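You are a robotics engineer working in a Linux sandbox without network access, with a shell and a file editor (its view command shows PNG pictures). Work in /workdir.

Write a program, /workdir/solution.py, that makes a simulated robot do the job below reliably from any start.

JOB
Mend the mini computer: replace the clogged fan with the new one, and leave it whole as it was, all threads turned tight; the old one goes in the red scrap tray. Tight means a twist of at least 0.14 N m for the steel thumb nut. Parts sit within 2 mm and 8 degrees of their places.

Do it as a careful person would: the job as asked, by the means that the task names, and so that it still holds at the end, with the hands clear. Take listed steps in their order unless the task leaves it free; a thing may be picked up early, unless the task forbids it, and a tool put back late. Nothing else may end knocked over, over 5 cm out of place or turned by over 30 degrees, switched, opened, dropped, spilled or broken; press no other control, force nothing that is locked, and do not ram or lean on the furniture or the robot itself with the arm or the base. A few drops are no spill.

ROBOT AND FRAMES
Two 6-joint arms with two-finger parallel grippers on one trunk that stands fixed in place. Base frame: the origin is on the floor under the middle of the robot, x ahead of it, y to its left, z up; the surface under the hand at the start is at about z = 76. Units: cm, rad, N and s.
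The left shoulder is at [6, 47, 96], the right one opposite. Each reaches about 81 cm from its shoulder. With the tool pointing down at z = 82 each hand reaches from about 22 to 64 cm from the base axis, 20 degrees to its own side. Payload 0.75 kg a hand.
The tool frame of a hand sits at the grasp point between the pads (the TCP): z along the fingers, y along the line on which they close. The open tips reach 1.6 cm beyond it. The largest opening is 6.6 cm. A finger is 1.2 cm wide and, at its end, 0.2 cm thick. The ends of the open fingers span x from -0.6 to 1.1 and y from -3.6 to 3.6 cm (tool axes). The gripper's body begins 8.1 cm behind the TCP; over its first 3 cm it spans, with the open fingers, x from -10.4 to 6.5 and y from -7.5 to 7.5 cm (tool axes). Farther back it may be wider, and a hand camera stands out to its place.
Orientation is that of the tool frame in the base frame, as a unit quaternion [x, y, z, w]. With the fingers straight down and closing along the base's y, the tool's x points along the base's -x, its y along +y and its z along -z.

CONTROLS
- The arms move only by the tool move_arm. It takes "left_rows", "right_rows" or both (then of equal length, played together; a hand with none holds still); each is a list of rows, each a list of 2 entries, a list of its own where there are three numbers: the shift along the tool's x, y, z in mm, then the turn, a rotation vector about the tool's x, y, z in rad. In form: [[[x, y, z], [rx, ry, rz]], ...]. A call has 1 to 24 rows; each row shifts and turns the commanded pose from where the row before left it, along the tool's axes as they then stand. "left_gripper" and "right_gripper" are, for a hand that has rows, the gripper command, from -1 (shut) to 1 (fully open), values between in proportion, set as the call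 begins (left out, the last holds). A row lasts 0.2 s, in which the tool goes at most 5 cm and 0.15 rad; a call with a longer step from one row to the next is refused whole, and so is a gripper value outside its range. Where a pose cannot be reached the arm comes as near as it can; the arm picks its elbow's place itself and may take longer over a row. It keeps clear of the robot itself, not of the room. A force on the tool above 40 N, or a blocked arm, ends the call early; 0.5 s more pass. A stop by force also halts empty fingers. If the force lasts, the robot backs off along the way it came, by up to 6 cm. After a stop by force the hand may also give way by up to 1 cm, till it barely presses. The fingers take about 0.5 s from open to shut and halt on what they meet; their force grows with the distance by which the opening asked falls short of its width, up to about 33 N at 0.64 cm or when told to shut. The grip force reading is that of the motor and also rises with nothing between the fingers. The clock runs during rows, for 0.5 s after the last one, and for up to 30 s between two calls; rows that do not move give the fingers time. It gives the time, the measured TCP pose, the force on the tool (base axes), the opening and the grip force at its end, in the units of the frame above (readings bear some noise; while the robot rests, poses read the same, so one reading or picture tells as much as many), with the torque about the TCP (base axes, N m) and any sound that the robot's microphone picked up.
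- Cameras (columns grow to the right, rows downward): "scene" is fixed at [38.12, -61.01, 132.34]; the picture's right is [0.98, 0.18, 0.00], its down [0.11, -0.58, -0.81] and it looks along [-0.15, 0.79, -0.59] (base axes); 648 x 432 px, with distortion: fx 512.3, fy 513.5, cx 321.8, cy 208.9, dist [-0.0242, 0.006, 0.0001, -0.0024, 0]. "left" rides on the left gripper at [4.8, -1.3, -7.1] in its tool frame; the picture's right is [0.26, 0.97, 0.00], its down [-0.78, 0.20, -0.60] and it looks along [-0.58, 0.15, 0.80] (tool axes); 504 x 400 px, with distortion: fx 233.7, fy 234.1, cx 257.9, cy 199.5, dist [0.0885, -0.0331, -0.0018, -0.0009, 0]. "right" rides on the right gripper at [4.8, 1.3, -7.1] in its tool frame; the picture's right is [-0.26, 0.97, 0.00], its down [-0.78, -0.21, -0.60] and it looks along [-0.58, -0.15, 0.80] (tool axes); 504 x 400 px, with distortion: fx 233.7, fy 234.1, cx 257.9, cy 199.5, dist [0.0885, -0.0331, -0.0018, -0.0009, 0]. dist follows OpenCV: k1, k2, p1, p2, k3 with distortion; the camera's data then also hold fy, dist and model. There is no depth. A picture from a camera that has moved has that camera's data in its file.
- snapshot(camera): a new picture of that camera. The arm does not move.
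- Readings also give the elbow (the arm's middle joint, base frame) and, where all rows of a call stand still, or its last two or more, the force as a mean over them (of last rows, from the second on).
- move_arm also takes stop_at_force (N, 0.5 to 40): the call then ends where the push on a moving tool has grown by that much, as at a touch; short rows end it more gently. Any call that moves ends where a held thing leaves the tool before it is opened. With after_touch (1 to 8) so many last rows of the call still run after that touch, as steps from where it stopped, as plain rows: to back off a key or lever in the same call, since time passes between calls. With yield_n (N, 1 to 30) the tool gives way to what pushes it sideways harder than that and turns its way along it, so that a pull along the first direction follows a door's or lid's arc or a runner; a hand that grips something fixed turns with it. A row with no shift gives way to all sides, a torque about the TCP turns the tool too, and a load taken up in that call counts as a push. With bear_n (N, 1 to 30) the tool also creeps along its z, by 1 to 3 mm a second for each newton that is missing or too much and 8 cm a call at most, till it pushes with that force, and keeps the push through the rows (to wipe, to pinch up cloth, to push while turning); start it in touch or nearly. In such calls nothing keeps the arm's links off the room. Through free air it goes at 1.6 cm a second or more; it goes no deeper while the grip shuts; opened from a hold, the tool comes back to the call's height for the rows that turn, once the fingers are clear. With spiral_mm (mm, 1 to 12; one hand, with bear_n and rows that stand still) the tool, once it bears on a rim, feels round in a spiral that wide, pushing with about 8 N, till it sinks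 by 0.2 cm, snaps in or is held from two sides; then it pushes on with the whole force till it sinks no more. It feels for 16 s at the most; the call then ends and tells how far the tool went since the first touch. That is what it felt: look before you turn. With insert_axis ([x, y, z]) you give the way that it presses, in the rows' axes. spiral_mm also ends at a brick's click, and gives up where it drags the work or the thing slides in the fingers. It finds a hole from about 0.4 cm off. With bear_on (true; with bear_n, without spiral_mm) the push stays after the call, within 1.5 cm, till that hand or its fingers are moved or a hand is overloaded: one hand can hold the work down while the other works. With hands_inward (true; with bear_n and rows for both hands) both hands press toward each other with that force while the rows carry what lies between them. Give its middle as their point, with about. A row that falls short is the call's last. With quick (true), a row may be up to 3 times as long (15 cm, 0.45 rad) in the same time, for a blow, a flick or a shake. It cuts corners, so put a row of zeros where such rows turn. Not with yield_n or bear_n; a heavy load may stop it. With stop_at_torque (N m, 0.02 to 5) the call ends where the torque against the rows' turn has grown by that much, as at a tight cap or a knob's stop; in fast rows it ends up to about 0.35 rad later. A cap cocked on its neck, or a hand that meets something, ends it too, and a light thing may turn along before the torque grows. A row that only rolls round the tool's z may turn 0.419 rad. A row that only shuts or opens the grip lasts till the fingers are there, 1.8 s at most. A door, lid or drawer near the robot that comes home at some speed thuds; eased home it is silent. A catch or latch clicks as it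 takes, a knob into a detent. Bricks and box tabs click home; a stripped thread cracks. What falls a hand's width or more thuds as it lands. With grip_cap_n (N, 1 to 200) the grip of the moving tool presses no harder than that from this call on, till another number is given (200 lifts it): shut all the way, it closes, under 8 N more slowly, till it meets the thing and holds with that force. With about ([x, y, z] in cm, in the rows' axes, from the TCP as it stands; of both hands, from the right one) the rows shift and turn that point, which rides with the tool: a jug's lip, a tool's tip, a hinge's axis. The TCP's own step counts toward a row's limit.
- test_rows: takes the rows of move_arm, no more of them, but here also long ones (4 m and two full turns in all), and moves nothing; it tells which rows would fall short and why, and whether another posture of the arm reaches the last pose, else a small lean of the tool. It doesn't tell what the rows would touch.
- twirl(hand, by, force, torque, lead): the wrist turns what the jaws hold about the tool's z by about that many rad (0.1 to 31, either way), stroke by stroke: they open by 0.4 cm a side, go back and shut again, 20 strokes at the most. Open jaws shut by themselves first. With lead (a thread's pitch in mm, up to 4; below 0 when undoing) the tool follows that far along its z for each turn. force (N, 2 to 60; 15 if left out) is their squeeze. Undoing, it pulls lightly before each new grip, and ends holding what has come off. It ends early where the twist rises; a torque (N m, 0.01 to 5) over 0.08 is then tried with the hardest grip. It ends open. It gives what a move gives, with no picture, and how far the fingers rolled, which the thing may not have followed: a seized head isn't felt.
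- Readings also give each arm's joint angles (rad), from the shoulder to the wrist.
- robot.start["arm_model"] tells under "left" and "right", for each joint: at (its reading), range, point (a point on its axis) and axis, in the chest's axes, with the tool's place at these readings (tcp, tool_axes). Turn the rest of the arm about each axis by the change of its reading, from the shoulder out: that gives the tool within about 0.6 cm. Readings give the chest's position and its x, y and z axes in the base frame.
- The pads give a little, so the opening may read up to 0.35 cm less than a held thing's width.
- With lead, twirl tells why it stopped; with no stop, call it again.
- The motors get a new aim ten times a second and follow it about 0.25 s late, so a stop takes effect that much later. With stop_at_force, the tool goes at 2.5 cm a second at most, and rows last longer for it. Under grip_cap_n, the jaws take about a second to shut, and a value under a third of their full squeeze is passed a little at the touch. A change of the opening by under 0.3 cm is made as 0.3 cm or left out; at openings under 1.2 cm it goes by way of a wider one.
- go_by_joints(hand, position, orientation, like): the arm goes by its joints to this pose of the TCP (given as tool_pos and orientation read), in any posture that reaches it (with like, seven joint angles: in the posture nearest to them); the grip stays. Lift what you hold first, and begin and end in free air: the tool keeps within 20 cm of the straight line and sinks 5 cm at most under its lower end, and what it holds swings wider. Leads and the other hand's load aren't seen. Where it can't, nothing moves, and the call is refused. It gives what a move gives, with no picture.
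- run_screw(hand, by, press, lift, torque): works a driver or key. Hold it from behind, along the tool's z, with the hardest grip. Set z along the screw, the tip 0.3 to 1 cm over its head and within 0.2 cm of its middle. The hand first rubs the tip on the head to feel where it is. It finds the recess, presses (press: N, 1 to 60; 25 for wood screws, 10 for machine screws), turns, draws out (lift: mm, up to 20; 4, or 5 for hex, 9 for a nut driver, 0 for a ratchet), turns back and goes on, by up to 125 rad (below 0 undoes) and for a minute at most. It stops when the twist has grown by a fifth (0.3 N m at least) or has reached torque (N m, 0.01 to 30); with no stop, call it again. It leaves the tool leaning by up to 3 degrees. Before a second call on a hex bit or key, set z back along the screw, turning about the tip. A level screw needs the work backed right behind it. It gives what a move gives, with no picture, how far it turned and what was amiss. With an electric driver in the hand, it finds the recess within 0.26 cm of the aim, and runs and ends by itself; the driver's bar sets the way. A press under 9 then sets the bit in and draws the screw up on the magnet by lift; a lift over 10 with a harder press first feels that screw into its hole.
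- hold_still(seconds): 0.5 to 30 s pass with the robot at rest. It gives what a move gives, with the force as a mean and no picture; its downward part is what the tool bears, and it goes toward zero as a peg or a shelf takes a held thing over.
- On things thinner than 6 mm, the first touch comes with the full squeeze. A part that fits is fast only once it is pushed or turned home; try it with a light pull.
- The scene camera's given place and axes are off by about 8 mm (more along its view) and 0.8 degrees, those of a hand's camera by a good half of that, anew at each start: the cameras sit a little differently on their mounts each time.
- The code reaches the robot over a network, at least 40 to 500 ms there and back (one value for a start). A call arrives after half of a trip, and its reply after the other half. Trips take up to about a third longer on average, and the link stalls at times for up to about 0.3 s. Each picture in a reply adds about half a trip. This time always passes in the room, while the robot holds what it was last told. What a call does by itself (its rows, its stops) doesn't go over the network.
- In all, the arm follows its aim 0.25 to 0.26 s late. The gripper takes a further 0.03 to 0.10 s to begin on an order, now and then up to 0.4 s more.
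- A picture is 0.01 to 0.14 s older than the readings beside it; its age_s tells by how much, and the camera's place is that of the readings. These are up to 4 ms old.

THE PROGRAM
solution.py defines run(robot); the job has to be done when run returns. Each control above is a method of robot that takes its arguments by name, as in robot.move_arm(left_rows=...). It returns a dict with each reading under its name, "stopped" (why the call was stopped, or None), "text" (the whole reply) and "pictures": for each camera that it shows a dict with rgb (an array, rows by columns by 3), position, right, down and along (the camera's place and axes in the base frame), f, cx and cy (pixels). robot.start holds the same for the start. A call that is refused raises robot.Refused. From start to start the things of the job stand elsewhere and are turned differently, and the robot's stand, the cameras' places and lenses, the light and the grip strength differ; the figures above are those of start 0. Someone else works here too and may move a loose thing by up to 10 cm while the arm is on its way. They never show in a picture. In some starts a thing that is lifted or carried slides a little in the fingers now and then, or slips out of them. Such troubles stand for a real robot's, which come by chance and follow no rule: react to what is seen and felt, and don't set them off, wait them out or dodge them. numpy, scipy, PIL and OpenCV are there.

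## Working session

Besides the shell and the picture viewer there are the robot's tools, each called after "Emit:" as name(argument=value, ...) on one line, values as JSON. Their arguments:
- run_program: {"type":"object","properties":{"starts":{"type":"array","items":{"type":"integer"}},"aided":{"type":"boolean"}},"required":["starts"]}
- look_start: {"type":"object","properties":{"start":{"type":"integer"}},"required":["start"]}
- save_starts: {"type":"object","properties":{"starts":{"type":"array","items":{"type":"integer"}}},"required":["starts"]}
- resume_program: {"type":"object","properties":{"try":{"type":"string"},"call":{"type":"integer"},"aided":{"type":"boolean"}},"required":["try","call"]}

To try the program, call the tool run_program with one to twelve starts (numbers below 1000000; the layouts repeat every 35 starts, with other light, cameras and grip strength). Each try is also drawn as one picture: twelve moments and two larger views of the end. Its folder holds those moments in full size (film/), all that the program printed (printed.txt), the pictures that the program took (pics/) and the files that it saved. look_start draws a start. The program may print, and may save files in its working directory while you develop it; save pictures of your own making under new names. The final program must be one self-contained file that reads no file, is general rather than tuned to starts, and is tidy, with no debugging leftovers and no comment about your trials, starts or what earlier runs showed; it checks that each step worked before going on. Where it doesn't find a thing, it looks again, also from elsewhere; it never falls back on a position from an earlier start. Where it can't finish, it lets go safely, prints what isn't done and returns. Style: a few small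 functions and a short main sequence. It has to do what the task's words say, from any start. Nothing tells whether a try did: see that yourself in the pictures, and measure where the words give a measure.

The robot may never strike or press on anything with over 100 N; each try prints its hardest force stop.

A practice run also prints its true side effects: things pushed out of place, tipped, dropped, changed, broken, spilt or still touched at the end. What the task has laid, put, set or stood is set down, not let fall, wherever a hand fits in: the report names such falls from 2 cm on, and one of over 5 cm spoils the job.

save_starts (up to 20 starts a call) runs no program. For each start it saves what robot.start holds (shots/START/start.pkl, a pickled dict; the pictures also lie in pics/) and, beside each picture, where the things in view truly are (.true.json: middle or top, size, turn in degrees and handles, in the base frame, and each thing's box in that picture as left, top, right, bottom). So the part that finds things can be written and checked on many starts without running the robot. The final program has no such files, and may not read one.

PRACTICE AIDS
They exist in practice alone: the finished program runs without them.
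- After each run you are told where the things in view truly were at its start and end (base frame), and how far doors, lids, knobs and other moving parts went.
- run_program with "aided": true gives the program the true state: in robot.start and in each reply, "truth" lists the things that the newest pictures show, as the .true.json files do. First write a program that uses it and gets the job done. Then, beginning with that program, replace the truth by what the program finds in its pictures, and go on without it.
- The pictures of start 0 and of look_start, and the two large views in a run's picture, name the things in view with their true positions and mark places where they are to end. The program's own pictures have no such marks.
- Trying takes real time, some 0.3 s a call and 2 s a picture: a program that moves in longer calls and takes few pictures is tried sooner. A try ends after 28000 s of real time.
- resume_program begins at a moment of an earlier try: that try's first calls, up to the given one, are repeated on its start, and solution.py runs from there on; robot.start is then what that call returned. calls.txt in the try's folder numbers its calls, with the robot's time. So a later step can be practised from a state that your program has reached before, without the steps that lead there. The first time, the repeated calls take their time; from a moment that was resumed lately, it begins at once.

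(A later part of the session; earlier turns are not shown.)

View /workdir/dev/scene0.png

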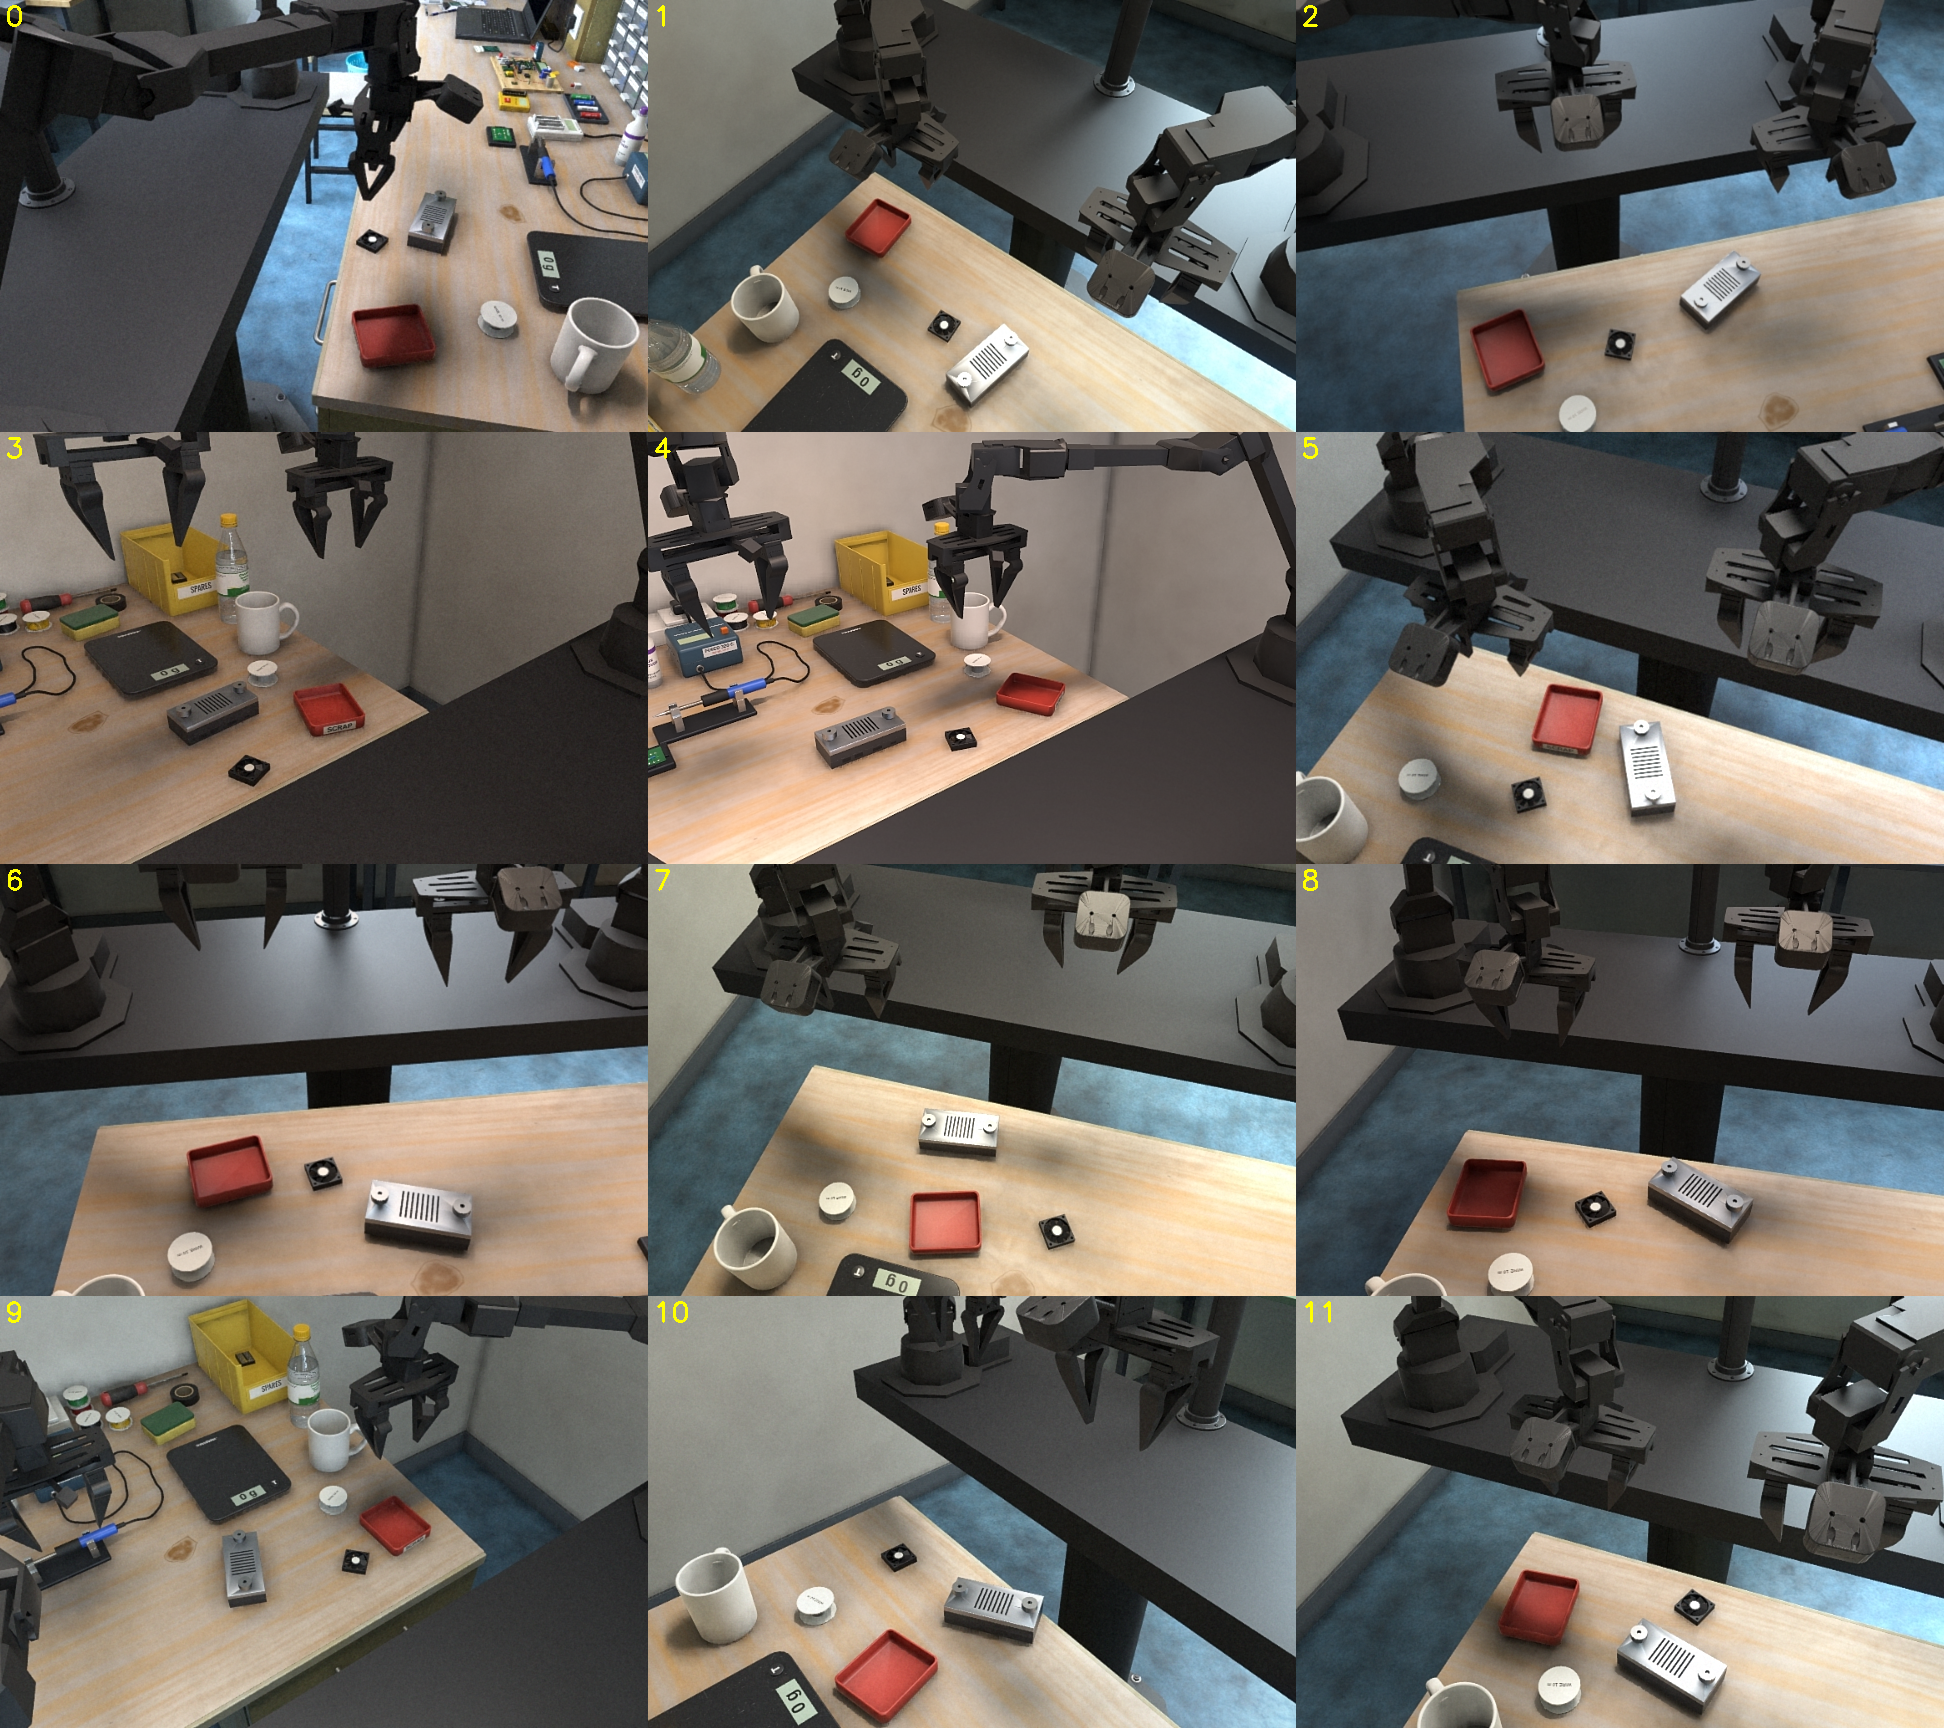

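View /workdir/dev/scene1.png

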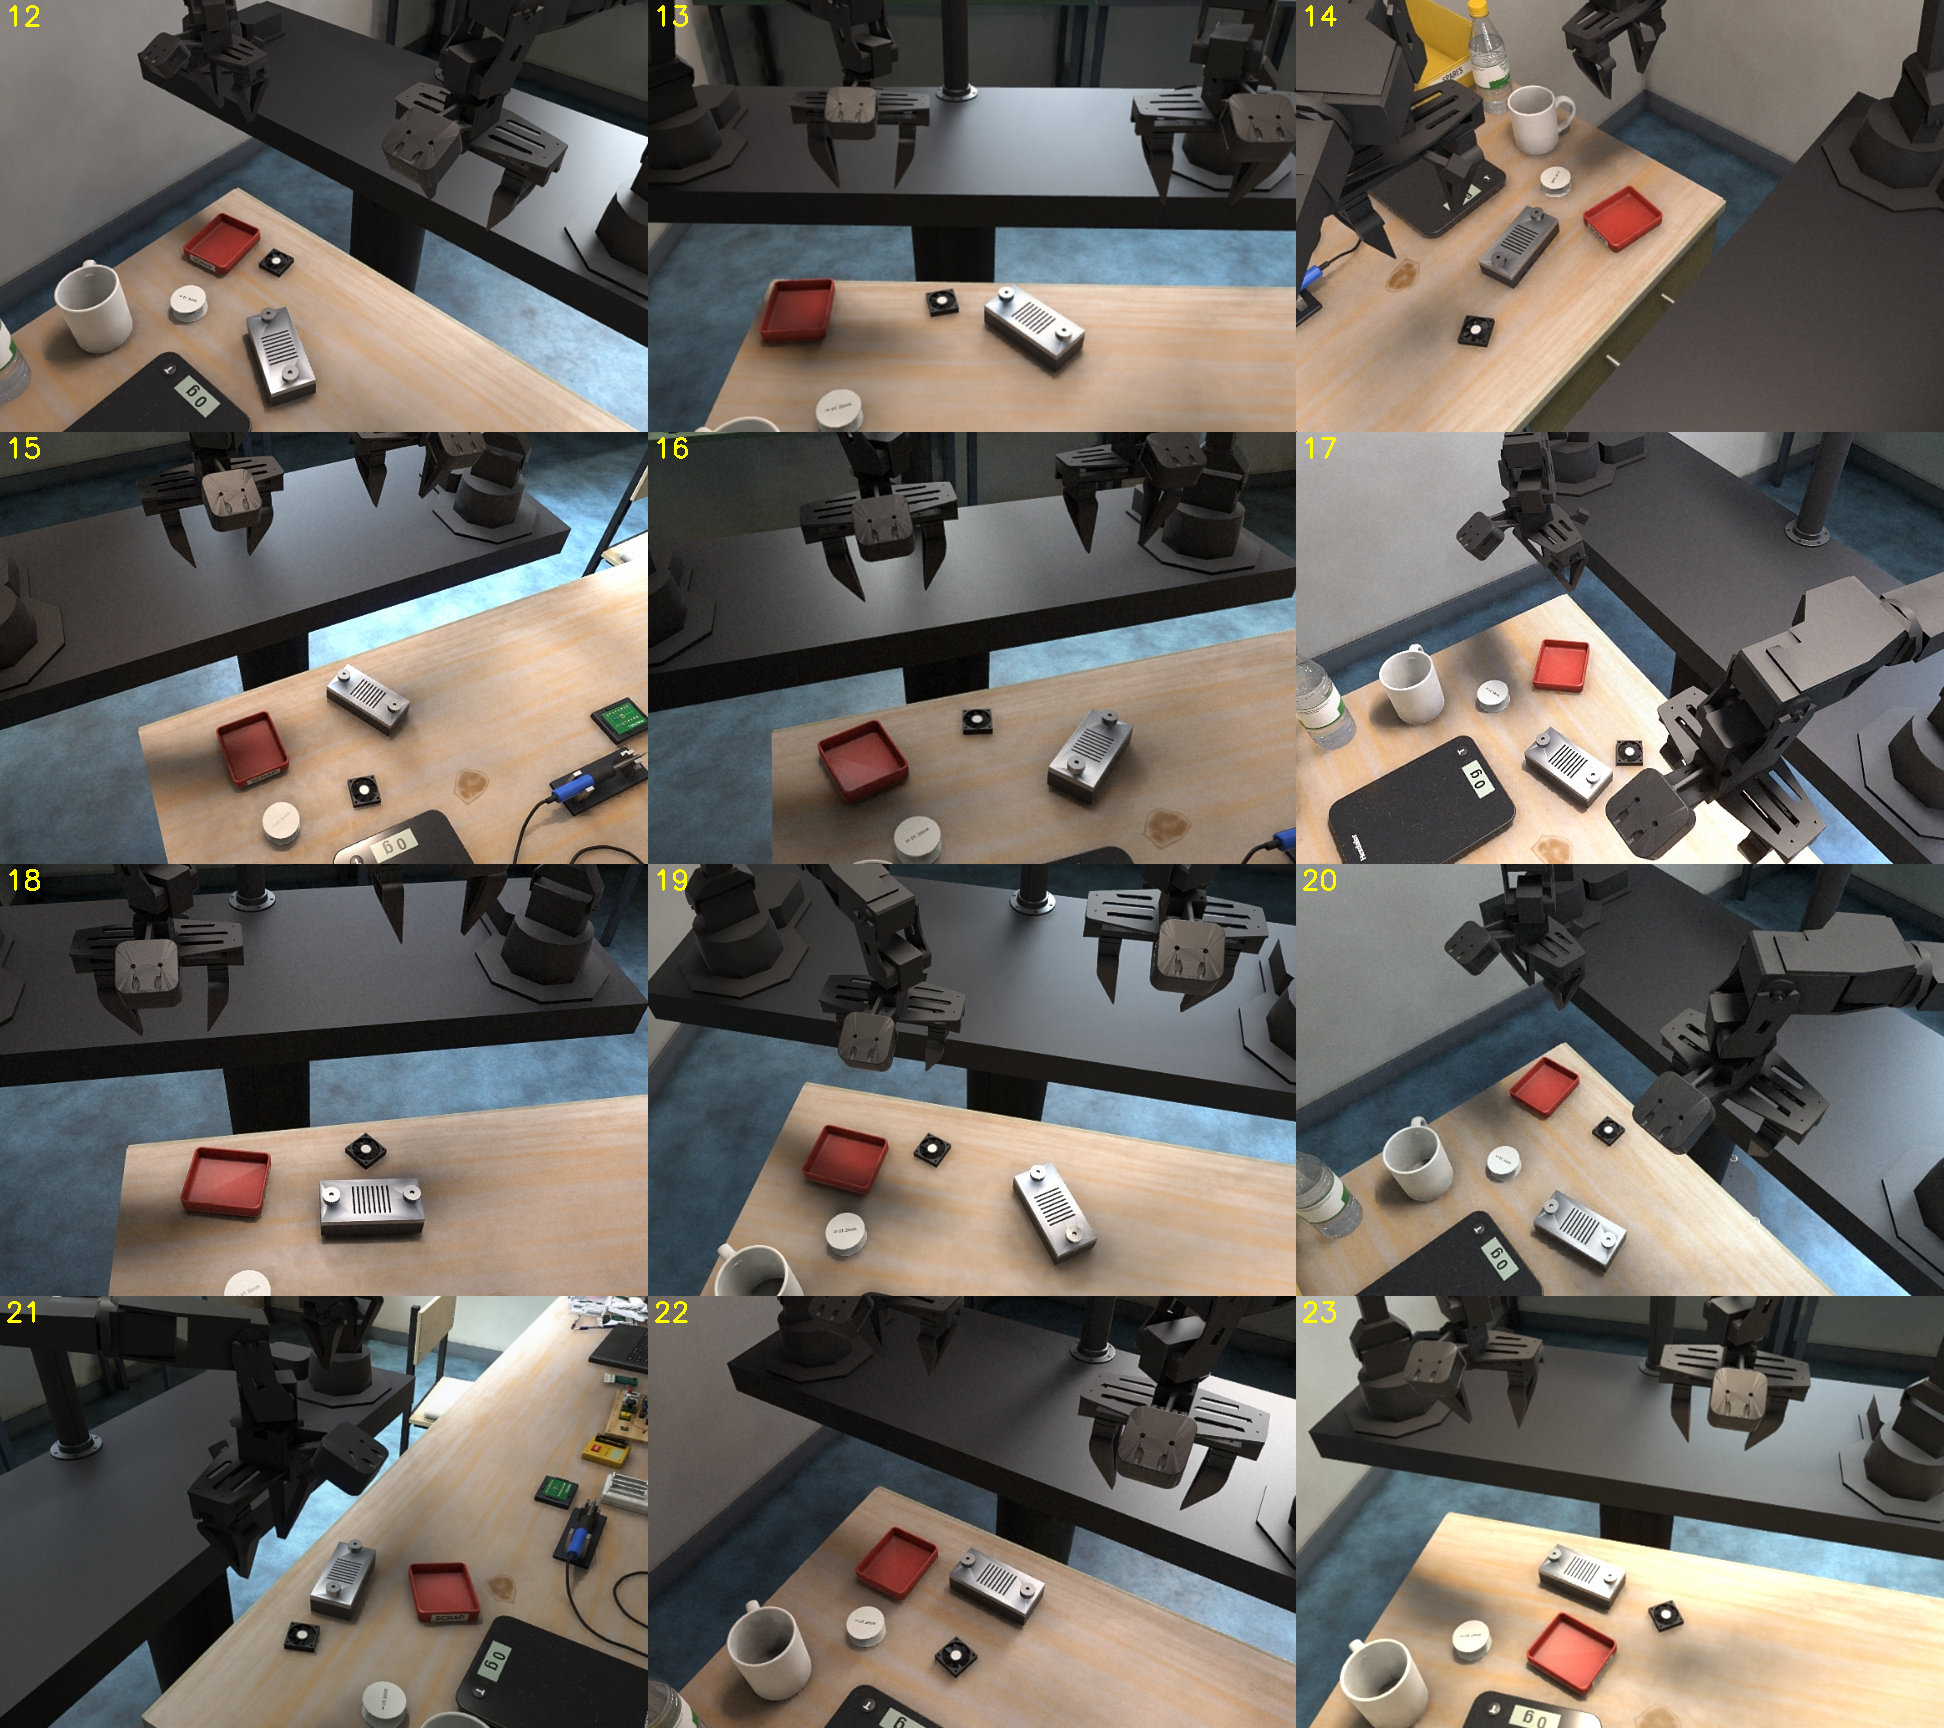

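View /workdir/dev/scene2.png

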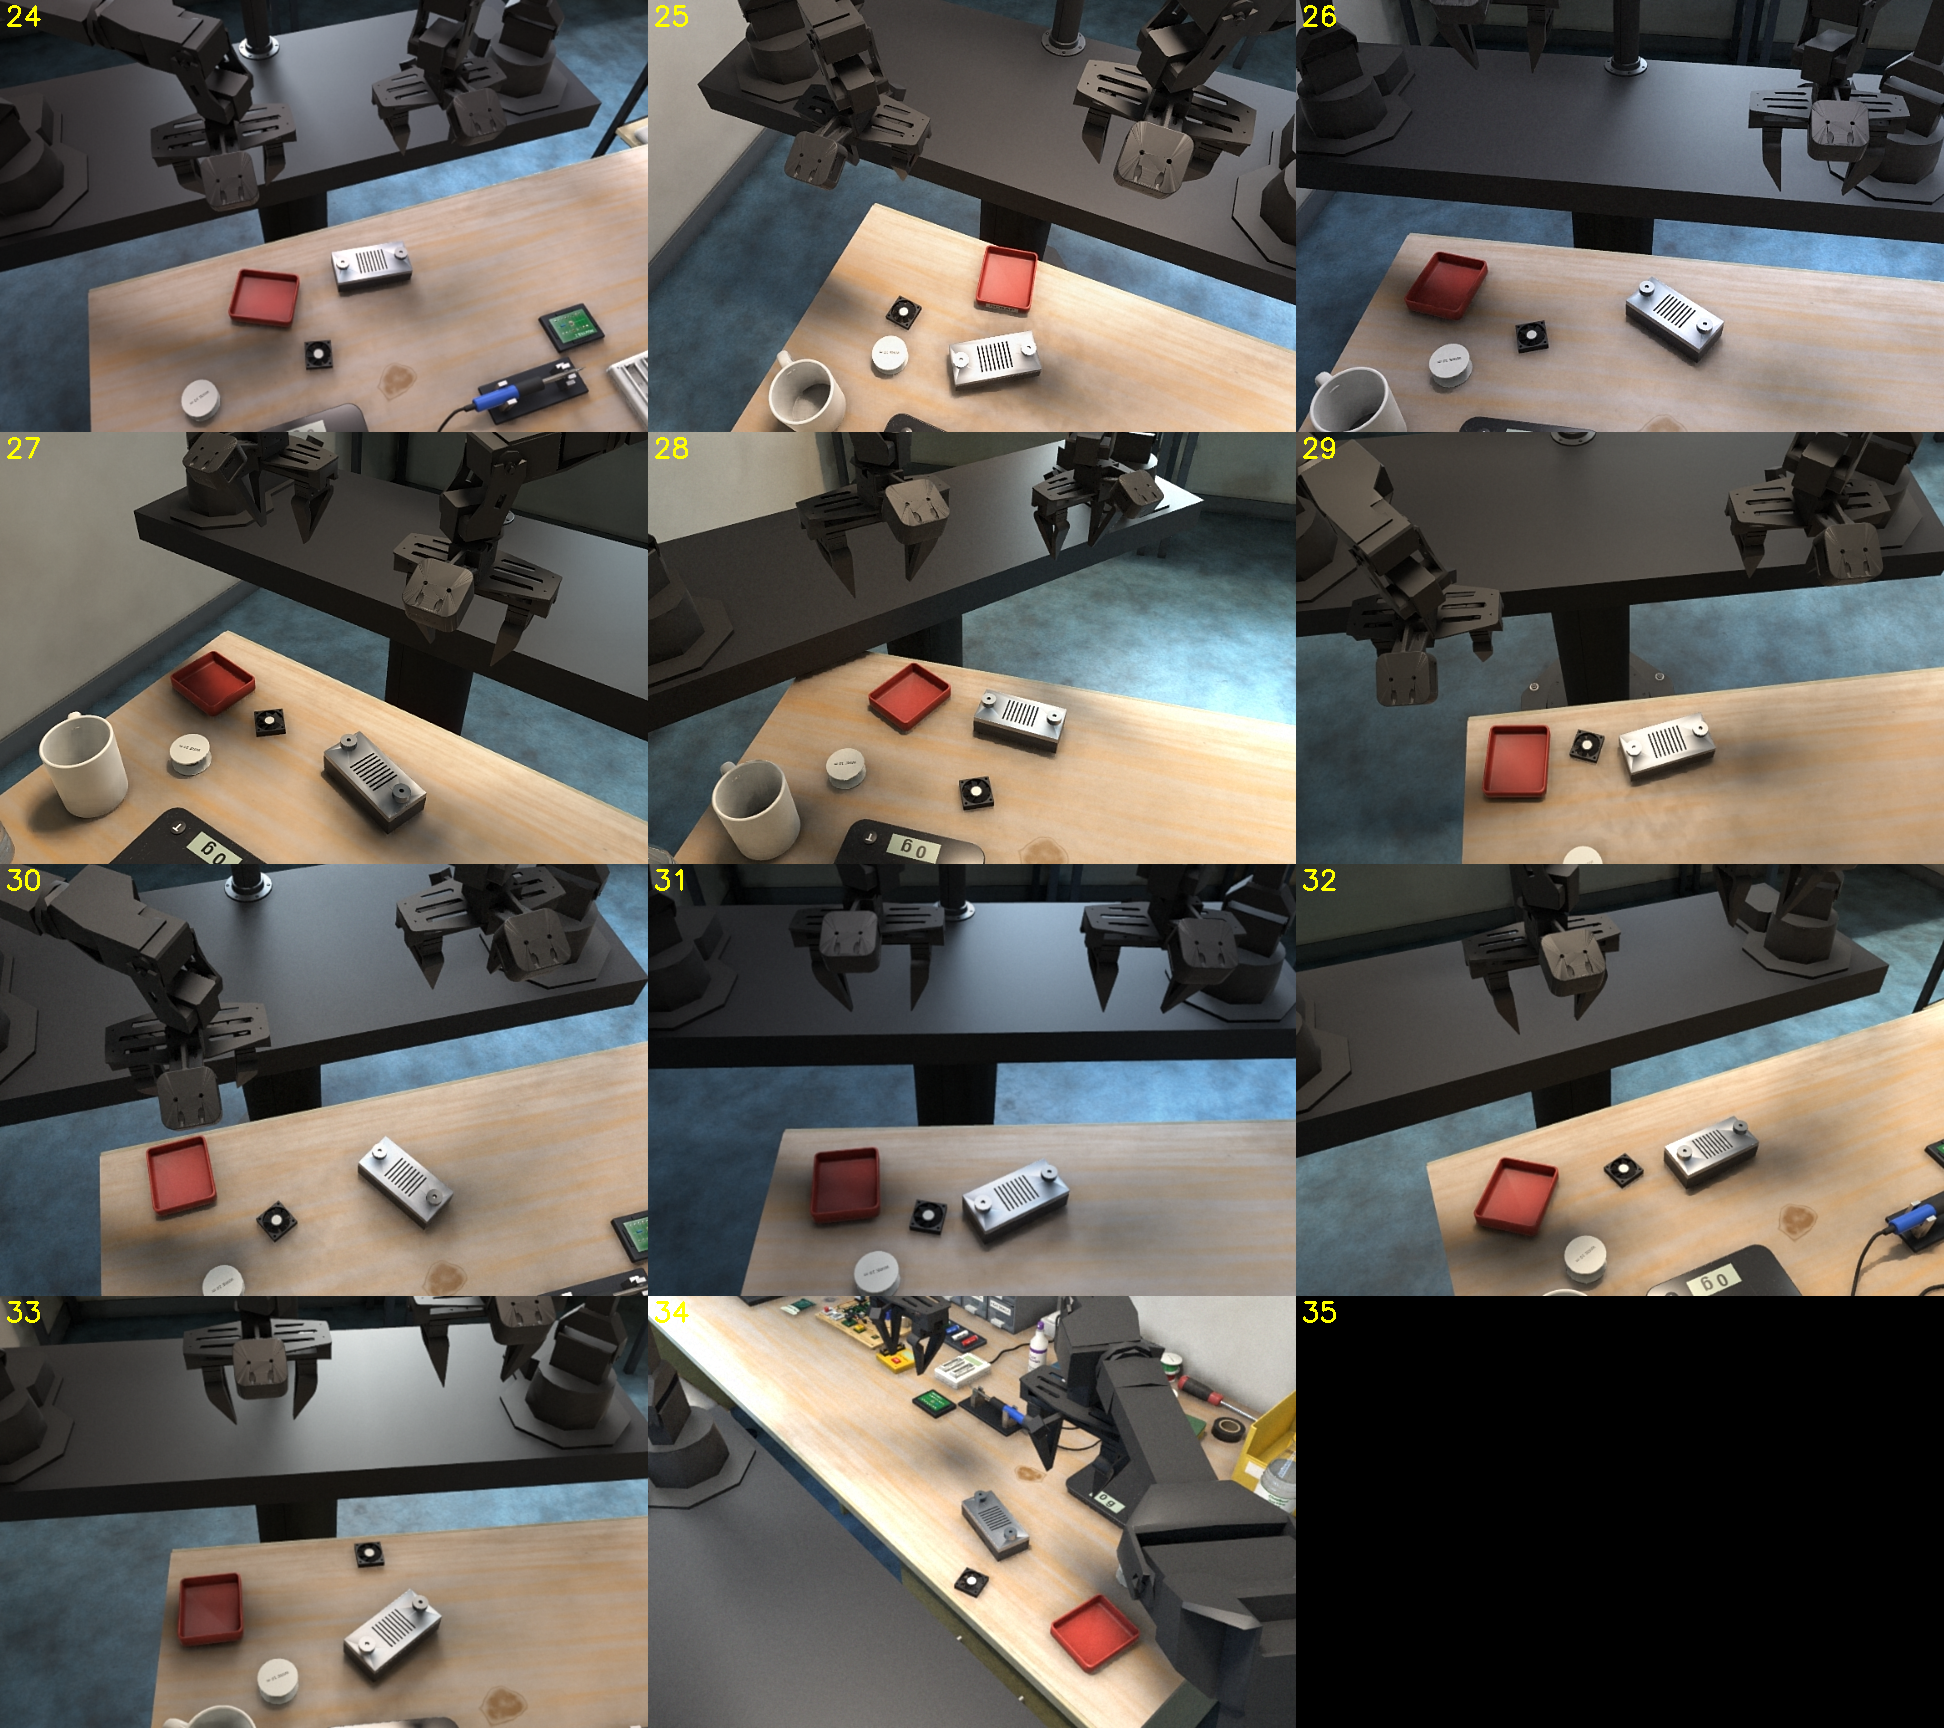

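```bash
cd /workdir; cat > solution.py <<'E'
import numpy as np, pickle, os, sys, time
from scipy.spatial.transform import Rotation as Rot
LOG=[]
def down(yaw):
    return Rot.from_euler('z',yaw).as_matrix()@np.diag([-1.,1,-1])
def pose(r,h): return np.array(r[h+'_tool_pos']),Rot.from_quat(r[h+'_orientation']).as_matrix()
def rows(p0,R0,p1,R1,step=3.0,turn=0.12):
    rv=Rot.from_matrix(R0.T@R1).as_rotvec()
    n=max(1,int(np.ceil(max(np.linalg.norm(p1-p0)/step,np.linalg.norm(rv)/turn))))
    out=[];R=R0
    for i in range(n):
        out.append([(R.T@(p1-p0)/n*10).tolist(),(rv/n).tolist()])
        R=R@Rot.from_rotvec(rv/n).as_matrix()
    return out
def run(robot):
    print(os.getcwd(),os.listdir('.'),os.path.exists('/workdir/dev'),sys.version, [a for a in dir(robot) if a[0]!='_'])
    r=robot.start
    print(r.keys())
    T={}
    for t in r['truth']:
        print(t)
    tr=r['truth']
    if isinstance(tr,dict): tr=tr['things']
    case=[t for t in tr if t['name']=='mini computer case'][0]
    c=np.array(case['centre']);yaw=np.radians(case['yaw'])
    h='left'
    cp,cR=pose(r,h)
    def go(p,R,**k):
        nonlocal cp,cR,r
        r=robot.move_arm(**{h+'_rows':rows(cp,cR,p,R)},**k)
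        cp,cR=p,R
        mp,mR=pose(r,h)
        print('t',r['t'],'cmd',p.round(2),'err',(mp-p).round(2),np.degrees(Rot.from_matrix(mR@R.T).as_rotvec()).round(2),r[h+'_ft_force'],r[h+'_wrist_torque'],list(r['pictures']),r['stopped'])
        LOG.append(r)
    def snap(c):
        s=robot.snapshot(camera=c);LOG.append(s);return s
    robot.move_arm(right_rows=[[[0,-30,-10],[0,0,0]]]*6)
    R=down(yaw+np.pi/2)
    go(np.array([c[0],c[1],92.]),R)
    print(r['text'])
    s=snap('left');print(s['text'],s.keys())
    go(cp,cR);go(cp,cR)
    go(np.array([c[0],c[1],86.]),R);snap('left');snap('scene')
    go(np.array([c[0],c[1],83.5]),R);snap('left')
    go(cp,cR,left_gripper=-1);go(cp,cR);snap('left')
    go(cp,cR,left_gripper=-0.2);go(cp,cR);snap('left')
    nut=[t for t in tr if t['name']=='steel thumb nut'][0]['centre']
    go(np.array([nut[0],nut[1],83.5]),R);snap('left');snap('scene')
    for d in ([.1,0,0],[.1,0,0],[.1,0,0],[.1,0,0],[-.1,0,0],[-.1,0,0],[-.1,0,0],[-.1,0,0],[-.1,0,0],[-.1,0,0],[0,.2,0],[0,.2,0],[0,.2,0],[0,-.2,0],[0,-.2,0],[0,-.2,0],[0,-.2,0],[0,0,.2],[0,0,.2],[0,0,.2],[0,0,.2],[0,0,.2],[0,0,-.2],[0,0,-.2],[0,0,-.2],[0,0,-.2]):
        go(cp+d,cR)
    pickle.dump(LOG,open('log.pkl','wb'))
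E
```

```text
(no output)
```

Emit:
run_program(starts=[0], aided=true)

```text
start 0: the program ran to its end; ended at 52 s after 45 calls; force stops 0; side effects: none; picture: runs/004_start0/film.png
truly, at the start (base frame, cm): mini computer case middle [44.2, 10.8, 78.1], turned -102.0 degrees; vented lid middle [44.2, 10.8, 78.9], turned -102.0 degrees; new fan middle [34.3, 5.3, 76.5], turned 152.0 degrees; steel thumb nut middle [45.2, 15.5, 80.0], turned -102.0 degrees; steel thumb nut middle [43.2, 6.2, 80.0], turned -102.0 degrees; clogged fan middle [44.2, 10.8, 77.9], turned -102.0 degrees; red scrap tray top [39.0, -14.7, 76.4], turned -72.0 degrees; red scrap tray middle [39.0, -14.7, 77.1], turned -72.0 degrees; empty white reel middle [53.5, -9.5, 77.2], turned -70.0 degrees; kitchen scale tare button middle [62.4, -2.5, 77.9], slid to -0.0 (shut 0.0, open 0.2); mug middle [63.0, -17.0, 80.7], turned -120.0 degrees; top desk drawer middle [48.5, -1.9, 61.8], slid to 0.0 (shut 0.0, open 36.0); soldering iron middle [66.1, 34.4, 79.9], turned -90.0 degrees; kitchen scale middle [71.0, 3.0, 76.9], turned -90.0 degrees
truly, at the end (base frame, cm): mini computer case middle [44.5, 11.4, 78.1], turned -107.0 degrees; vented lid middle [44.5, 11.4, 78.9], turned -107.0 degrees; new fan middle [34.3, 5.3, 76.5], turned 152.0 degrees; steel thumb nut middle [45.9, 16.0, 80.0], turned -107.0 degrees; steel thumb nut middle [43.1, 6.8, 80.0], turned -107.0 degrees; clogged fan middle [44.5, 11.4, 77.9], turned -107.0 degrees; red scrap tray top [39.0, -14.7, 76.4], turned -72.0 degrees; kitchen scale tare button middle [62.4, -2.5, 77.9], slid to -0.0 (shut 0.0, open 0.2); empty white reel middle [53.5, -9.5, 77.2], turned -70.0 degrees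; soldering iron middle [66.1, 34.4, 79.9], turned -90.0 degrees; top desk drawer middle [48.5, -1.9, 61.8], slid to 0.0 (shut 0.0, open 36.0); red scrap tray middle [39.0, -14.7, 77.1], turned -72.0 degrees; kitchen scale middle [71.0, 3.0, 76.9], turned -90.0 degrees; soldering iron rest middle [66.0, 36.0, 78.3], turned -90.0 degrees; soldering iron lead middle [77.3, 21.6, 76.6]; steel board holder middle [59.5, 46.5, 76.7], turned -90.0 degrees
truly, parts that move: kitchen scale tare button slides from 0 (shut) to 2 (open) mm: -0 at the start, -0 to -0 on the way, -0 at the end; top desk drawer slides from 0 (shut) to 360 (open) mm: 0 at the start, 0 to 0 on the way, 0 at the end
 [-0.38  0.01 -1.08] [0.69 1.08 0.18] [1.4, -2.0, -1.8] [-0.09, -0.05, 0.04] [] None
t 28.1 cmd [45.4 15.5 83.5] err [-0.27  0.02 -1.06] [0.69 1.08 0.18] [4.1, -3.9, -1.9] [-0.06, -0.02, 0.01] [] None
t 29.3 cmd [45.3 15.5 83.5] err [-0.17  0.03 -1.04] [0.69 1.08 0.18] [6.8, -6.5, -1.5] [-0.02, 0.06, 0.02] [] None
t 30.5 cmd [45.2 15.5 83.5] err [-0.15  0.11 -1.09] [0.82 1.18 0.18] [8.2, -7.3, -2.2] [0.09, 0.17, 0.01] [] None
t 31.6 cmd [45.1 15.5 83.5] err [-0.1   0.14 -1.13] [0.83 1.3  0.18] [8.9, -6.8, -2.1] [0.12, 0.2, 0.01] [] None
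t 32.8 cmd [45.  15.5 83.5] err [-0.15  0.24 -1.31] [0.94 1.28 0.18] [9.5, -7.0, -2.4] [0.13, 0.24, 0.01] [] None
t 34.0 cmd [45.  15.7 83.5] err [-0.3   0.13 -1.45] [1.08 1.5  0.18] [10.2, -7.4, -2.0] [0.12, 0.2, 0.0] [] None
t 35.1 cmd [45.  15.9 83.5] err [-0.39  0.04 -1.46] [1.19 1.49 0.18] [10.0, -6.9, -3.4] [0.12, 0.2, 0.03] [] None
t 36.3 cmd [45.  16.1 83.5] err [-0.38  0.02 -1.41] [1.08 1.5  0.18] [9.2, -8.7, -2.7] [0.09, 0.17, 0.03] [] None
t 37.4 cmd [45.  15.9 83.5] err [-0.36  0.25 -1.38] [1.08 1.5  0.18] [3.6, -3.5, -3.6] [0.07, 0.08, -0.01] [] None
t 38.6 cmd [45.  15.7 83.5] err [-0.33  0.4  -1.36] [1.08 1.5  0.18] [0.8, -0.5, -3.2] [-0.05, -0.04, -0.01] [] None
t 39.8 cmd [45.  15.5 83.5] err [-0.31  0.31 -1.17] [0.93 1.17 0.18] [-1.4, 2.4, -3.1] [-0.12, -0.12, 0.01] [] None
t 40.9 cmd [45.  15.3 83.5] err [-0.28  0.3  -1.  ] [0.8  1.07 0.18] [-2.5, 2.3, -2.7] [-0.17, -0.18, -0.02] [] None
t 42.0 cmd [45.  15.3 83.7] err [-0.28  0.24 -1.1 ] [0.8  1.07 0.18] [-3.1, 3.3, -2.9] [-0.18, -0.15, 0.01] [] None
t 43.3 cmd [45.  15.3 83.9] err [-0.31  0.25 -1.26] [0.82 1.18 0.18] [0.1, 0.7, -3.5] [-0.15, -0.13, 0.0] [] None
t 44.5 cmd [45.  15.3 84.1] err [-0.29  0.26 -1.25] [0.93 1.17 0.18] [-1.3, 2.5, -3.5] [-0.18, -0.17, 0.01] [] None
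t 45.7 cmd [45.  15.3 84.3] err [-0.32  0.28 -1.4 ] [1.06 1.27 0.18] [-0.4, 0.2, -5.2] [-0.15, -0.18, 0.0] [] None
t 46.8 cmd [45.  15.3 84.5] err [-0.37  0.27 -1.53] [1.31 1.48 0.18] [-0.7, 1.1, -4.6] [-0.14, -0.13, -0.02] [] None
t 47.9 cmd [45.  15.3 84.3] err [-0.36  0.25 -1.28] [1.19 1.49 0.05] [2.0, -1.7, -1.6] [0.08, 0.11, -0.03] [] None
t 49.1 cmd [45.  15.3 84.1] err [-0.31  0.23 -1.06] [1.05 1.27 0.07] [2.1, -1.3, -2.4] [0.11, 0.15, -0.03] [] None
t 50.2 cmd [45.  15.3 83.9] err [-0.22  0.14 -0.84] [0.8  1.07 0.07] [6.8, -4.4, -1.7] [0.12, 0.18, -0.01] [] None
t 51.4 cmd [45.  15.3 83.7] err [-0.17  0.09 -0.64] [0.67 0.85 0.07] [3.8, -3.2, -0.2] [0.11, 0.18, 0.01] [] None
```

```bash
cd /workdir; ls -R runs/004_start0; cut -c1-400 runs/004_start0/printed.txt; cat runs/004_start0/calls.txt | head -20
```

```text
runs/004_start0:
calls.txt
film
film.png
log.pkl
pics
printed.txt
solution.py

runs/004_start0/film:
00_0s.png
01_6s.png
02_10s.png
03_15s.png
04_20s.png
05_21s.png
06_27s.png
07_33s.png
08_39s.png
09_44s.png
10_50s.png
11_52s.png

runs/004_start0/pics:
000_left.json
000_left.png
000_right.json
000_right.png
000_scene.json
000_scene.png
003_left.json
003_left.png
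008_left.json
008_left.png
009_scene.json
009_scene.png
011_left.json
011_left.png
014_left.json
014_left.png
018_left.json
018_left.png
020_left.json
020_left.png
022_scene.json
022_scene.png
/workdir/runs/004_start0 ['.link', 'solution.py', 'printed.txt', 'pics'] True 3.13.15 (main, Aug  5 2026, 12:25:43) [GCC 15.3.0] ['Refused', 'start']
dict_keys(['stopped', 'text', 't', 'left_tool_pos', 'left_orientation', 'left_ft_force', 'left_wrist_torque', 'left_grip_width', 'left_grip_force', 'left_joint angles', 'left_elbow', 'right_tool_pos', 'right_orientation', 'right_ft_force', 'right_wrist_torque', 'right_grip_width', 'right_grip_force', 'right_joint angles', 'right_elbow', 'chest position', 'chest axes', 'truth', 'pictures', 'arm_mod
{'name': 'mini computer case', 'centre': [44.2, 10.8, 78.1], 'size': [12.2, 5.8, 4.2], 'yaw': -102.0, 'tilt': 0, 'foot_top_z': [76.0, 80.3]}
{'name': 'vented lid', 'centre': [44.2, 10.8, 78.9], 'size': [12.2, 5.8, 0.8], 'yaw': -102.0, 'tilt': 0, 'foot_top_z': [78.5, 79.3]}
{'name': 'new fan', 'centre': [34.3, 5.3, 76.5], 'size': [4.0, 4.0, 1.0], 'yaw': 152.0, 'tilt': 0, 'foot_top_z': [76.0, 77.0]}
{'name': 'steel thumb nut', 'centre': [45.2, 15.5, 80.0], 'size': [2.1, 2.1, 1.3], 'yaw': -102.0, 'tilt': 0, 'foot_top_z': [79.3, 80.6]}
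{'name': 'steel thumb nut', 'centre': [43.2, 6.2, 80.0], 'size': [2.1, 2.1, 1.3], 'yaw': -102.0, 'tilt': 0, 'foot_top_z': [79.3, 80.6]}
{'name': 'clogged fan', 'centre': [44.2, 10.8, 77.9], 'size': [4.0, 4.0, 1.0], 'yaw': -102.0, 'tilt': 0, 'foot_top_z': [77.4, 78.4]}
{'name': 'red scrap tray', 'top': [39.0, -14.7, 76.4], 'size': [7.6, 9.0], 'yaw': -72.0}
{'name': 'red scrap tray', 'centre': [39.0, -14.7, 77.1], 'size': [8.5, 10.0, 2.2], 'yaw': -72.0, 'tilt': 0, 'foot_top_z': [76.0, 78.2]}
{'name': 'empty white reel', 'centre': [53.5, -9.5, 77.2], 'size': [5.0, 5.0, 2.4], 'yaw': -70.0, 'tilt': 0, 'foot_top_z': [76.0, 78.4]}
{'name': 'kitchen scale tare button', 'centre': [62.4, -2.5, 77.9], 'handles': [[62.4, -2.5, 78.1]], 'moves': 'slides', 'axis': [0.0, 0.0, -1.0], 'now': -0.0, 'shut_open': [0.0, 0.2]}
{'name': 'mug', 'centre': [63.0, -17.0, 80.7], 'size': [11.6, 7.8, 9.5], 'yaw': -120.0, 'tilt': 0, 'foot_top_z': [76.0, 85.5], 'handles': [[60.3, -21.7, 81.5]]}
{'name': 'top desk drawer', 'centre': [48.5, -1.9, 61.8], 'handles': [[27.0, -2.0, 66.0]], 'moves': 'slides', 'axis': [-1.0, 0.0, 0.0], 'now': 0.0, 'shut_open': [0.0, 36.0]}
{'name': 'soldering iron', 'centre': [66.1, 34.4, 79.9], 'size': [17.3, 1.8, 1.8], 'yaw': -90.0, 'tilt': 7, 'foot_top_z': [78.9, 80.9]}
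{'name': 'kitchen scale', 'centre': [71.0, 3.0, 76.9], 'size': [17.0, 22.0, 1.8], 'yaw': -90.0, 'tilt': 0, 'foot_top_z': [76.0, 77.8]}
t 4.3 cmd [44.2 10.8 92. ] err [-0.01  0.1   0.42] [-0.11  0.01  0.41] [-8.6, 7.7, -1.7] [-0.1, -0.12, 0.0] [] None
t: 4.3
left_tool_pos: [44.19, 10.9, 92.42]
left_orientation: [0.101, 0.995, -0.001, 0.0]
left_ft_force: [-8.6, 7.7, -1.7]
left_wrist_torque: [-0.1, -0.12, 0.0]
left_grip_width: 6.61
left_grip_force: 0.1
left_joint angles: [0.756, 0.646, 0.0, 1.058, 0.002, 1.438, 0.553]
left_elbow: [22.58, 31.3, 116.4]
right_tool_pos: [35.0, -24.21, 103.15]
right_orientation: [0.0, 1.0, -0.006, -0.009]
right_ft_force: [5.9, 5.9, 1.0]
right_wrist_torque: [0.04, -0.2, -0.04]
right_grip_width: 6.61
right_grip_force: 0.0
right_joint angles: [0.665, 0.049, 0.0, 1.607, 0.0, 1.506, 0.665]
right_elbow: [11.8, -42.39, 125.69]
left joints allow a turn about the tool's z of: [3.491, -2.443]
chest position: [0.01, 0.01, 96.0]
chest axes: [[1.0, 0.0, 0.0], [0.0, 1.0, 0.0], [0.0, 0.0, 1.0]]
taken dict_keys(['stopped', 'text', 'taken', 'truth', 'pictures'])
t 6.3 cmd [44.2 10.8 92. ] err [0.07 0.01 0.32] [-0.1   0.13  0.29] [-8.5, 8.3, -0.7] [-0.2, -0.11, 0.04] [] None
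t 7.5 cmd [44.2 10.8 92. ] err [ 0.07 -0.01  0.32] [-0.11  0.01  0.29] [-8.3, 8.3, -1.6] [-0.18, -0.11, 0.04] [] None
t 8.8 cmd [44.2 10.8 86. ] err [ 0.16 -0.1   0.82] [-0.24 -0.09  0.29] [0.9, -0.2, 2.4] [0.07, 0.19, -0.01] [] None
t 11.2 cmd [44.2 10.8 83.5] err [ 0.17 -0.14  0.77] [-0.24 -0.09  0.18] [0.4, -0.2, 2.9] [0.1, 0.16, 0.03] [] None
t 13.5 cmd [44.2 10.8 83.5] err [ 0.21 -0.13  0.63] [-0.25 -0.2   0.18] [1.3, -0.4, 3.6] [0.12, 0.15, 0.02] [] None
t 14.7 cmd [44.2 10.8 83.5] err [ 0.19 -0.12  0.59] [-0.25 -0.2   0.18] [0.2, -0.6, 2.9] [0.09, 0.21, 0.01] [] None
t 16.6 cmd [44.2 10.8 83.5] err [ 0.18 -0.08  0.53] [-0.14 -0.22  0.07] [0.1, 0.2, 2.7] [0.15, 0.17, 0.03] [] None
t 17.8 cmd [44.2 10.8 83.5] err [ 0.17 -0.08  0.5 ] [-0.14 -0.22  0.07] [-0.3, 0.6, 2.5] [0.11, 0.16, -0.01] [] None
t 19.8 cmd [45.2 15.5 83.5] err [-0.69 -0.26 -1.51] [ 1.09  1.61 -0.06] [7.2, -10.9, -2.7] [0.07, 0.22, 0.01] [] None
t 22.3 cmd [45.3 15.5 83.5] err [-0.73 -0.07 -1.51] [1.09 1.61 0.05] [3.2, -5.3, -2.3] [0.0, 0.03, 0.07] [] None
t 23.5 cmd [45.4 15.5 83.5] err [-0.78 -0.04 -1.48] [1.09 1.61 0.05] [-1.5, -1.5, -4.6] [-0.13, -0.09, 0.02] [] None
t 24.6 cmd [45.5 15.5 83.5] err [-0.84 -0.03 -1.43] [1.08 1.5  0.05] [-4.1, 0.8, -2.9] [-0.14, -0.1, 0.03] [] None
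t 25.8 cmd [45.6 15.5 83.5] err [-0.62  0.01 -1.17] [0.83 1.3  0.18] [-2.1, 0.9, -3.5] [-0.14, -0.12, 0.01] [] None
t 26.9 cmd [45.5 15.5 83.5] err [-0.38  0.01 -1.08] [0.69 1.08 0.18] [1.4, -2.0, -1.8] [-0.09, -0.05, 0.04] [] None
t 28.1 cmd [45.4 15.5 83.5] err [-0.27  0.02 -1.06] [0.69 1.08 0.18] [4.1, -3.9, -1.9] [-0.06, -0.02, 0.01] [] None
t 29.3 cmd [45.3 15.5 83.5] err [-0.17  0.03 -1.04] [0.69 1.08 0.18] [6.8, -6.5, -1.5] [-0.02, 0.06, 0.02] [] None
t 30.5 cmd [45.2 15.5 83.5] err [-0.15  0.11 -1.09] [0.82 1.18 0.18] [8.2, -7.3, -2.2] [0.09, 0.17, 0.01] [] None
t 31.6 cmd [45.1 15.5 83.5] err [-0.1   0.14 -1.13] [0.83 1.3  0.18] [8.9, -6.8, -2.1] [0.12, 0.2, 0.01] [] None
t 32.8 cmd [45.  15.5 83.5] err [-0.15  0.24 -1.31] [0.94 1.28 0.18] [9.5, -7.0, -2.4] [0.13, 0.24, 0.01] [] None
t 34.0 cmd [45.  15.7 83.5] err [-0.3   0.13 -1.45] [1.08 1.5  0.18] [10.2, -7.4, -2.0] [0.12, 0.2, 0.0] [] None
t 35.1 cmd [45.  15.9 83.5] err [-0.39  0.04 -1.46] [1.19 1.49 0.18] [10.0, -6.9, -3.4] [0.12, 0.2, 0.03] [] None
t 36.3 cmd [45.  16.1 83.5] err [-0.38  0.02 -1.41] [1.08 1.5  0.18] [9.2, -8.7, -2.7] [0.09, 0.17, 0.03] [] None
t 37.4 cmd [45.  15.9 83.5] err [-0.36  0.25 -1.38] [1.08 1.5  0.18] [3.6, -3.5, -3.6] [0.07, 0.08, -0.01] [] None
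t 38.6 cmd [45.  15.7 83.5] err [-0.33  0.4  -1.36] [1.08 1.5  0.18] [0.8, -0.5, -3.2] [-0.05, -0.04, -0.01] [] None
t 39.8 cmd [45.  15.5 83.5] err [-0.31  0.31 -1.17] [0.93 1.17 0.18] [-1.4, 2.4, -3.1] [-0.12, -0.12, 0.01] [] None
t 40.9 cmd [45.  15.3 83.5] err [-0.28  0.3  -1.  ] [0.8  1.07 0.18] [-2.5, 2.3, -2.7] [-0.17, -0.18, -0.02] [] None
t 42.0 cmd [45.  15.3 83.7] err [-0.28  0.24 -1.1 ] [0.8  1.07 0.18] [-3.1, 3.3, -2.9] [-0.18, -0.15, 0.01] [] None
t 43.3 cmd [45.  15.3 83.9] err [-0.31  0.25 -1.26] [0.82 1.18 0.18] [0.1, 0.7, -3.5] [-0.15, -0.13, 0.0] [] None
t 44.5 cmd [45.  15.3 84.1] err [-0.29  0.26 -1.25] [0.93 1.17 0.18] [-1.3, 2.5, -3.5] [-0.18, -0.17, 0.01] [] None
t 45.7 cmd [45.  15.3 84.3] err [-0.32  0.28 -1.4 ] [1.06 1.27 0.18] [-0.4, 0.2, -5.2] [-0.15, -0.18, 0.0] [] None
t 46.8 cmd [45.  15.3 84.5] err [-0.37  0.27 -1.53] [1.31 1.48 0.18] [-0.7, 1.1, -4.6] [-0.14, -0.13, -0.02] [] None
t 47.9 cmd [45.  15.3 84.3] err [-0.36  0.25 -1.28] [1.19 1.49 0.05] [2.0, -1.7, -1.6] [0.08, 0.11, -0.03] [] None
t 49.1 cmd [45.  15.3 84.1] err [-0.31  0.23 -1.06] [1.05 1.27 0.07] [2.1, -1.3, -2.4] [0.11, 0.15, -0.03] [] None
t 50.2 cmd [45.  15.3 83.9] err [-0.22  0.14 -0.84] [0.8  1.07 0.07] [6.8, -4.4, -1.7] [0.12, 0.18, -0.01] [] None
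t 51.4 cmd [45.  15.3 83.7] err [-0.17  0.09 -0.64] [0.67 0.85 0.07] [3.8, -3.2, -0.2] [0.11, 0.18, 0.01] [] None
1 1.9 s move_arm
2 4.3 s move_arm
3 4.8 s snapshot
4 6.3 s move_arm
5 7.5 s move_arm
6 8.8 s move_arm
7 9.3 s snapshot
8 9.9 s snapshot
9 11.2 s move_arm
10 11.7 s snapshot
11 13.5 s move_arm
12 14.7 s move_arm
13 15.1 s snapshot
14 16.6 s move_arm
15 17.8 s move_arm
16 18.2 s snapshot
17 19.8 s move_arm
18 20.2 s snapshot
19 20.9 s snapshot
20 22.3 s move_arm
```

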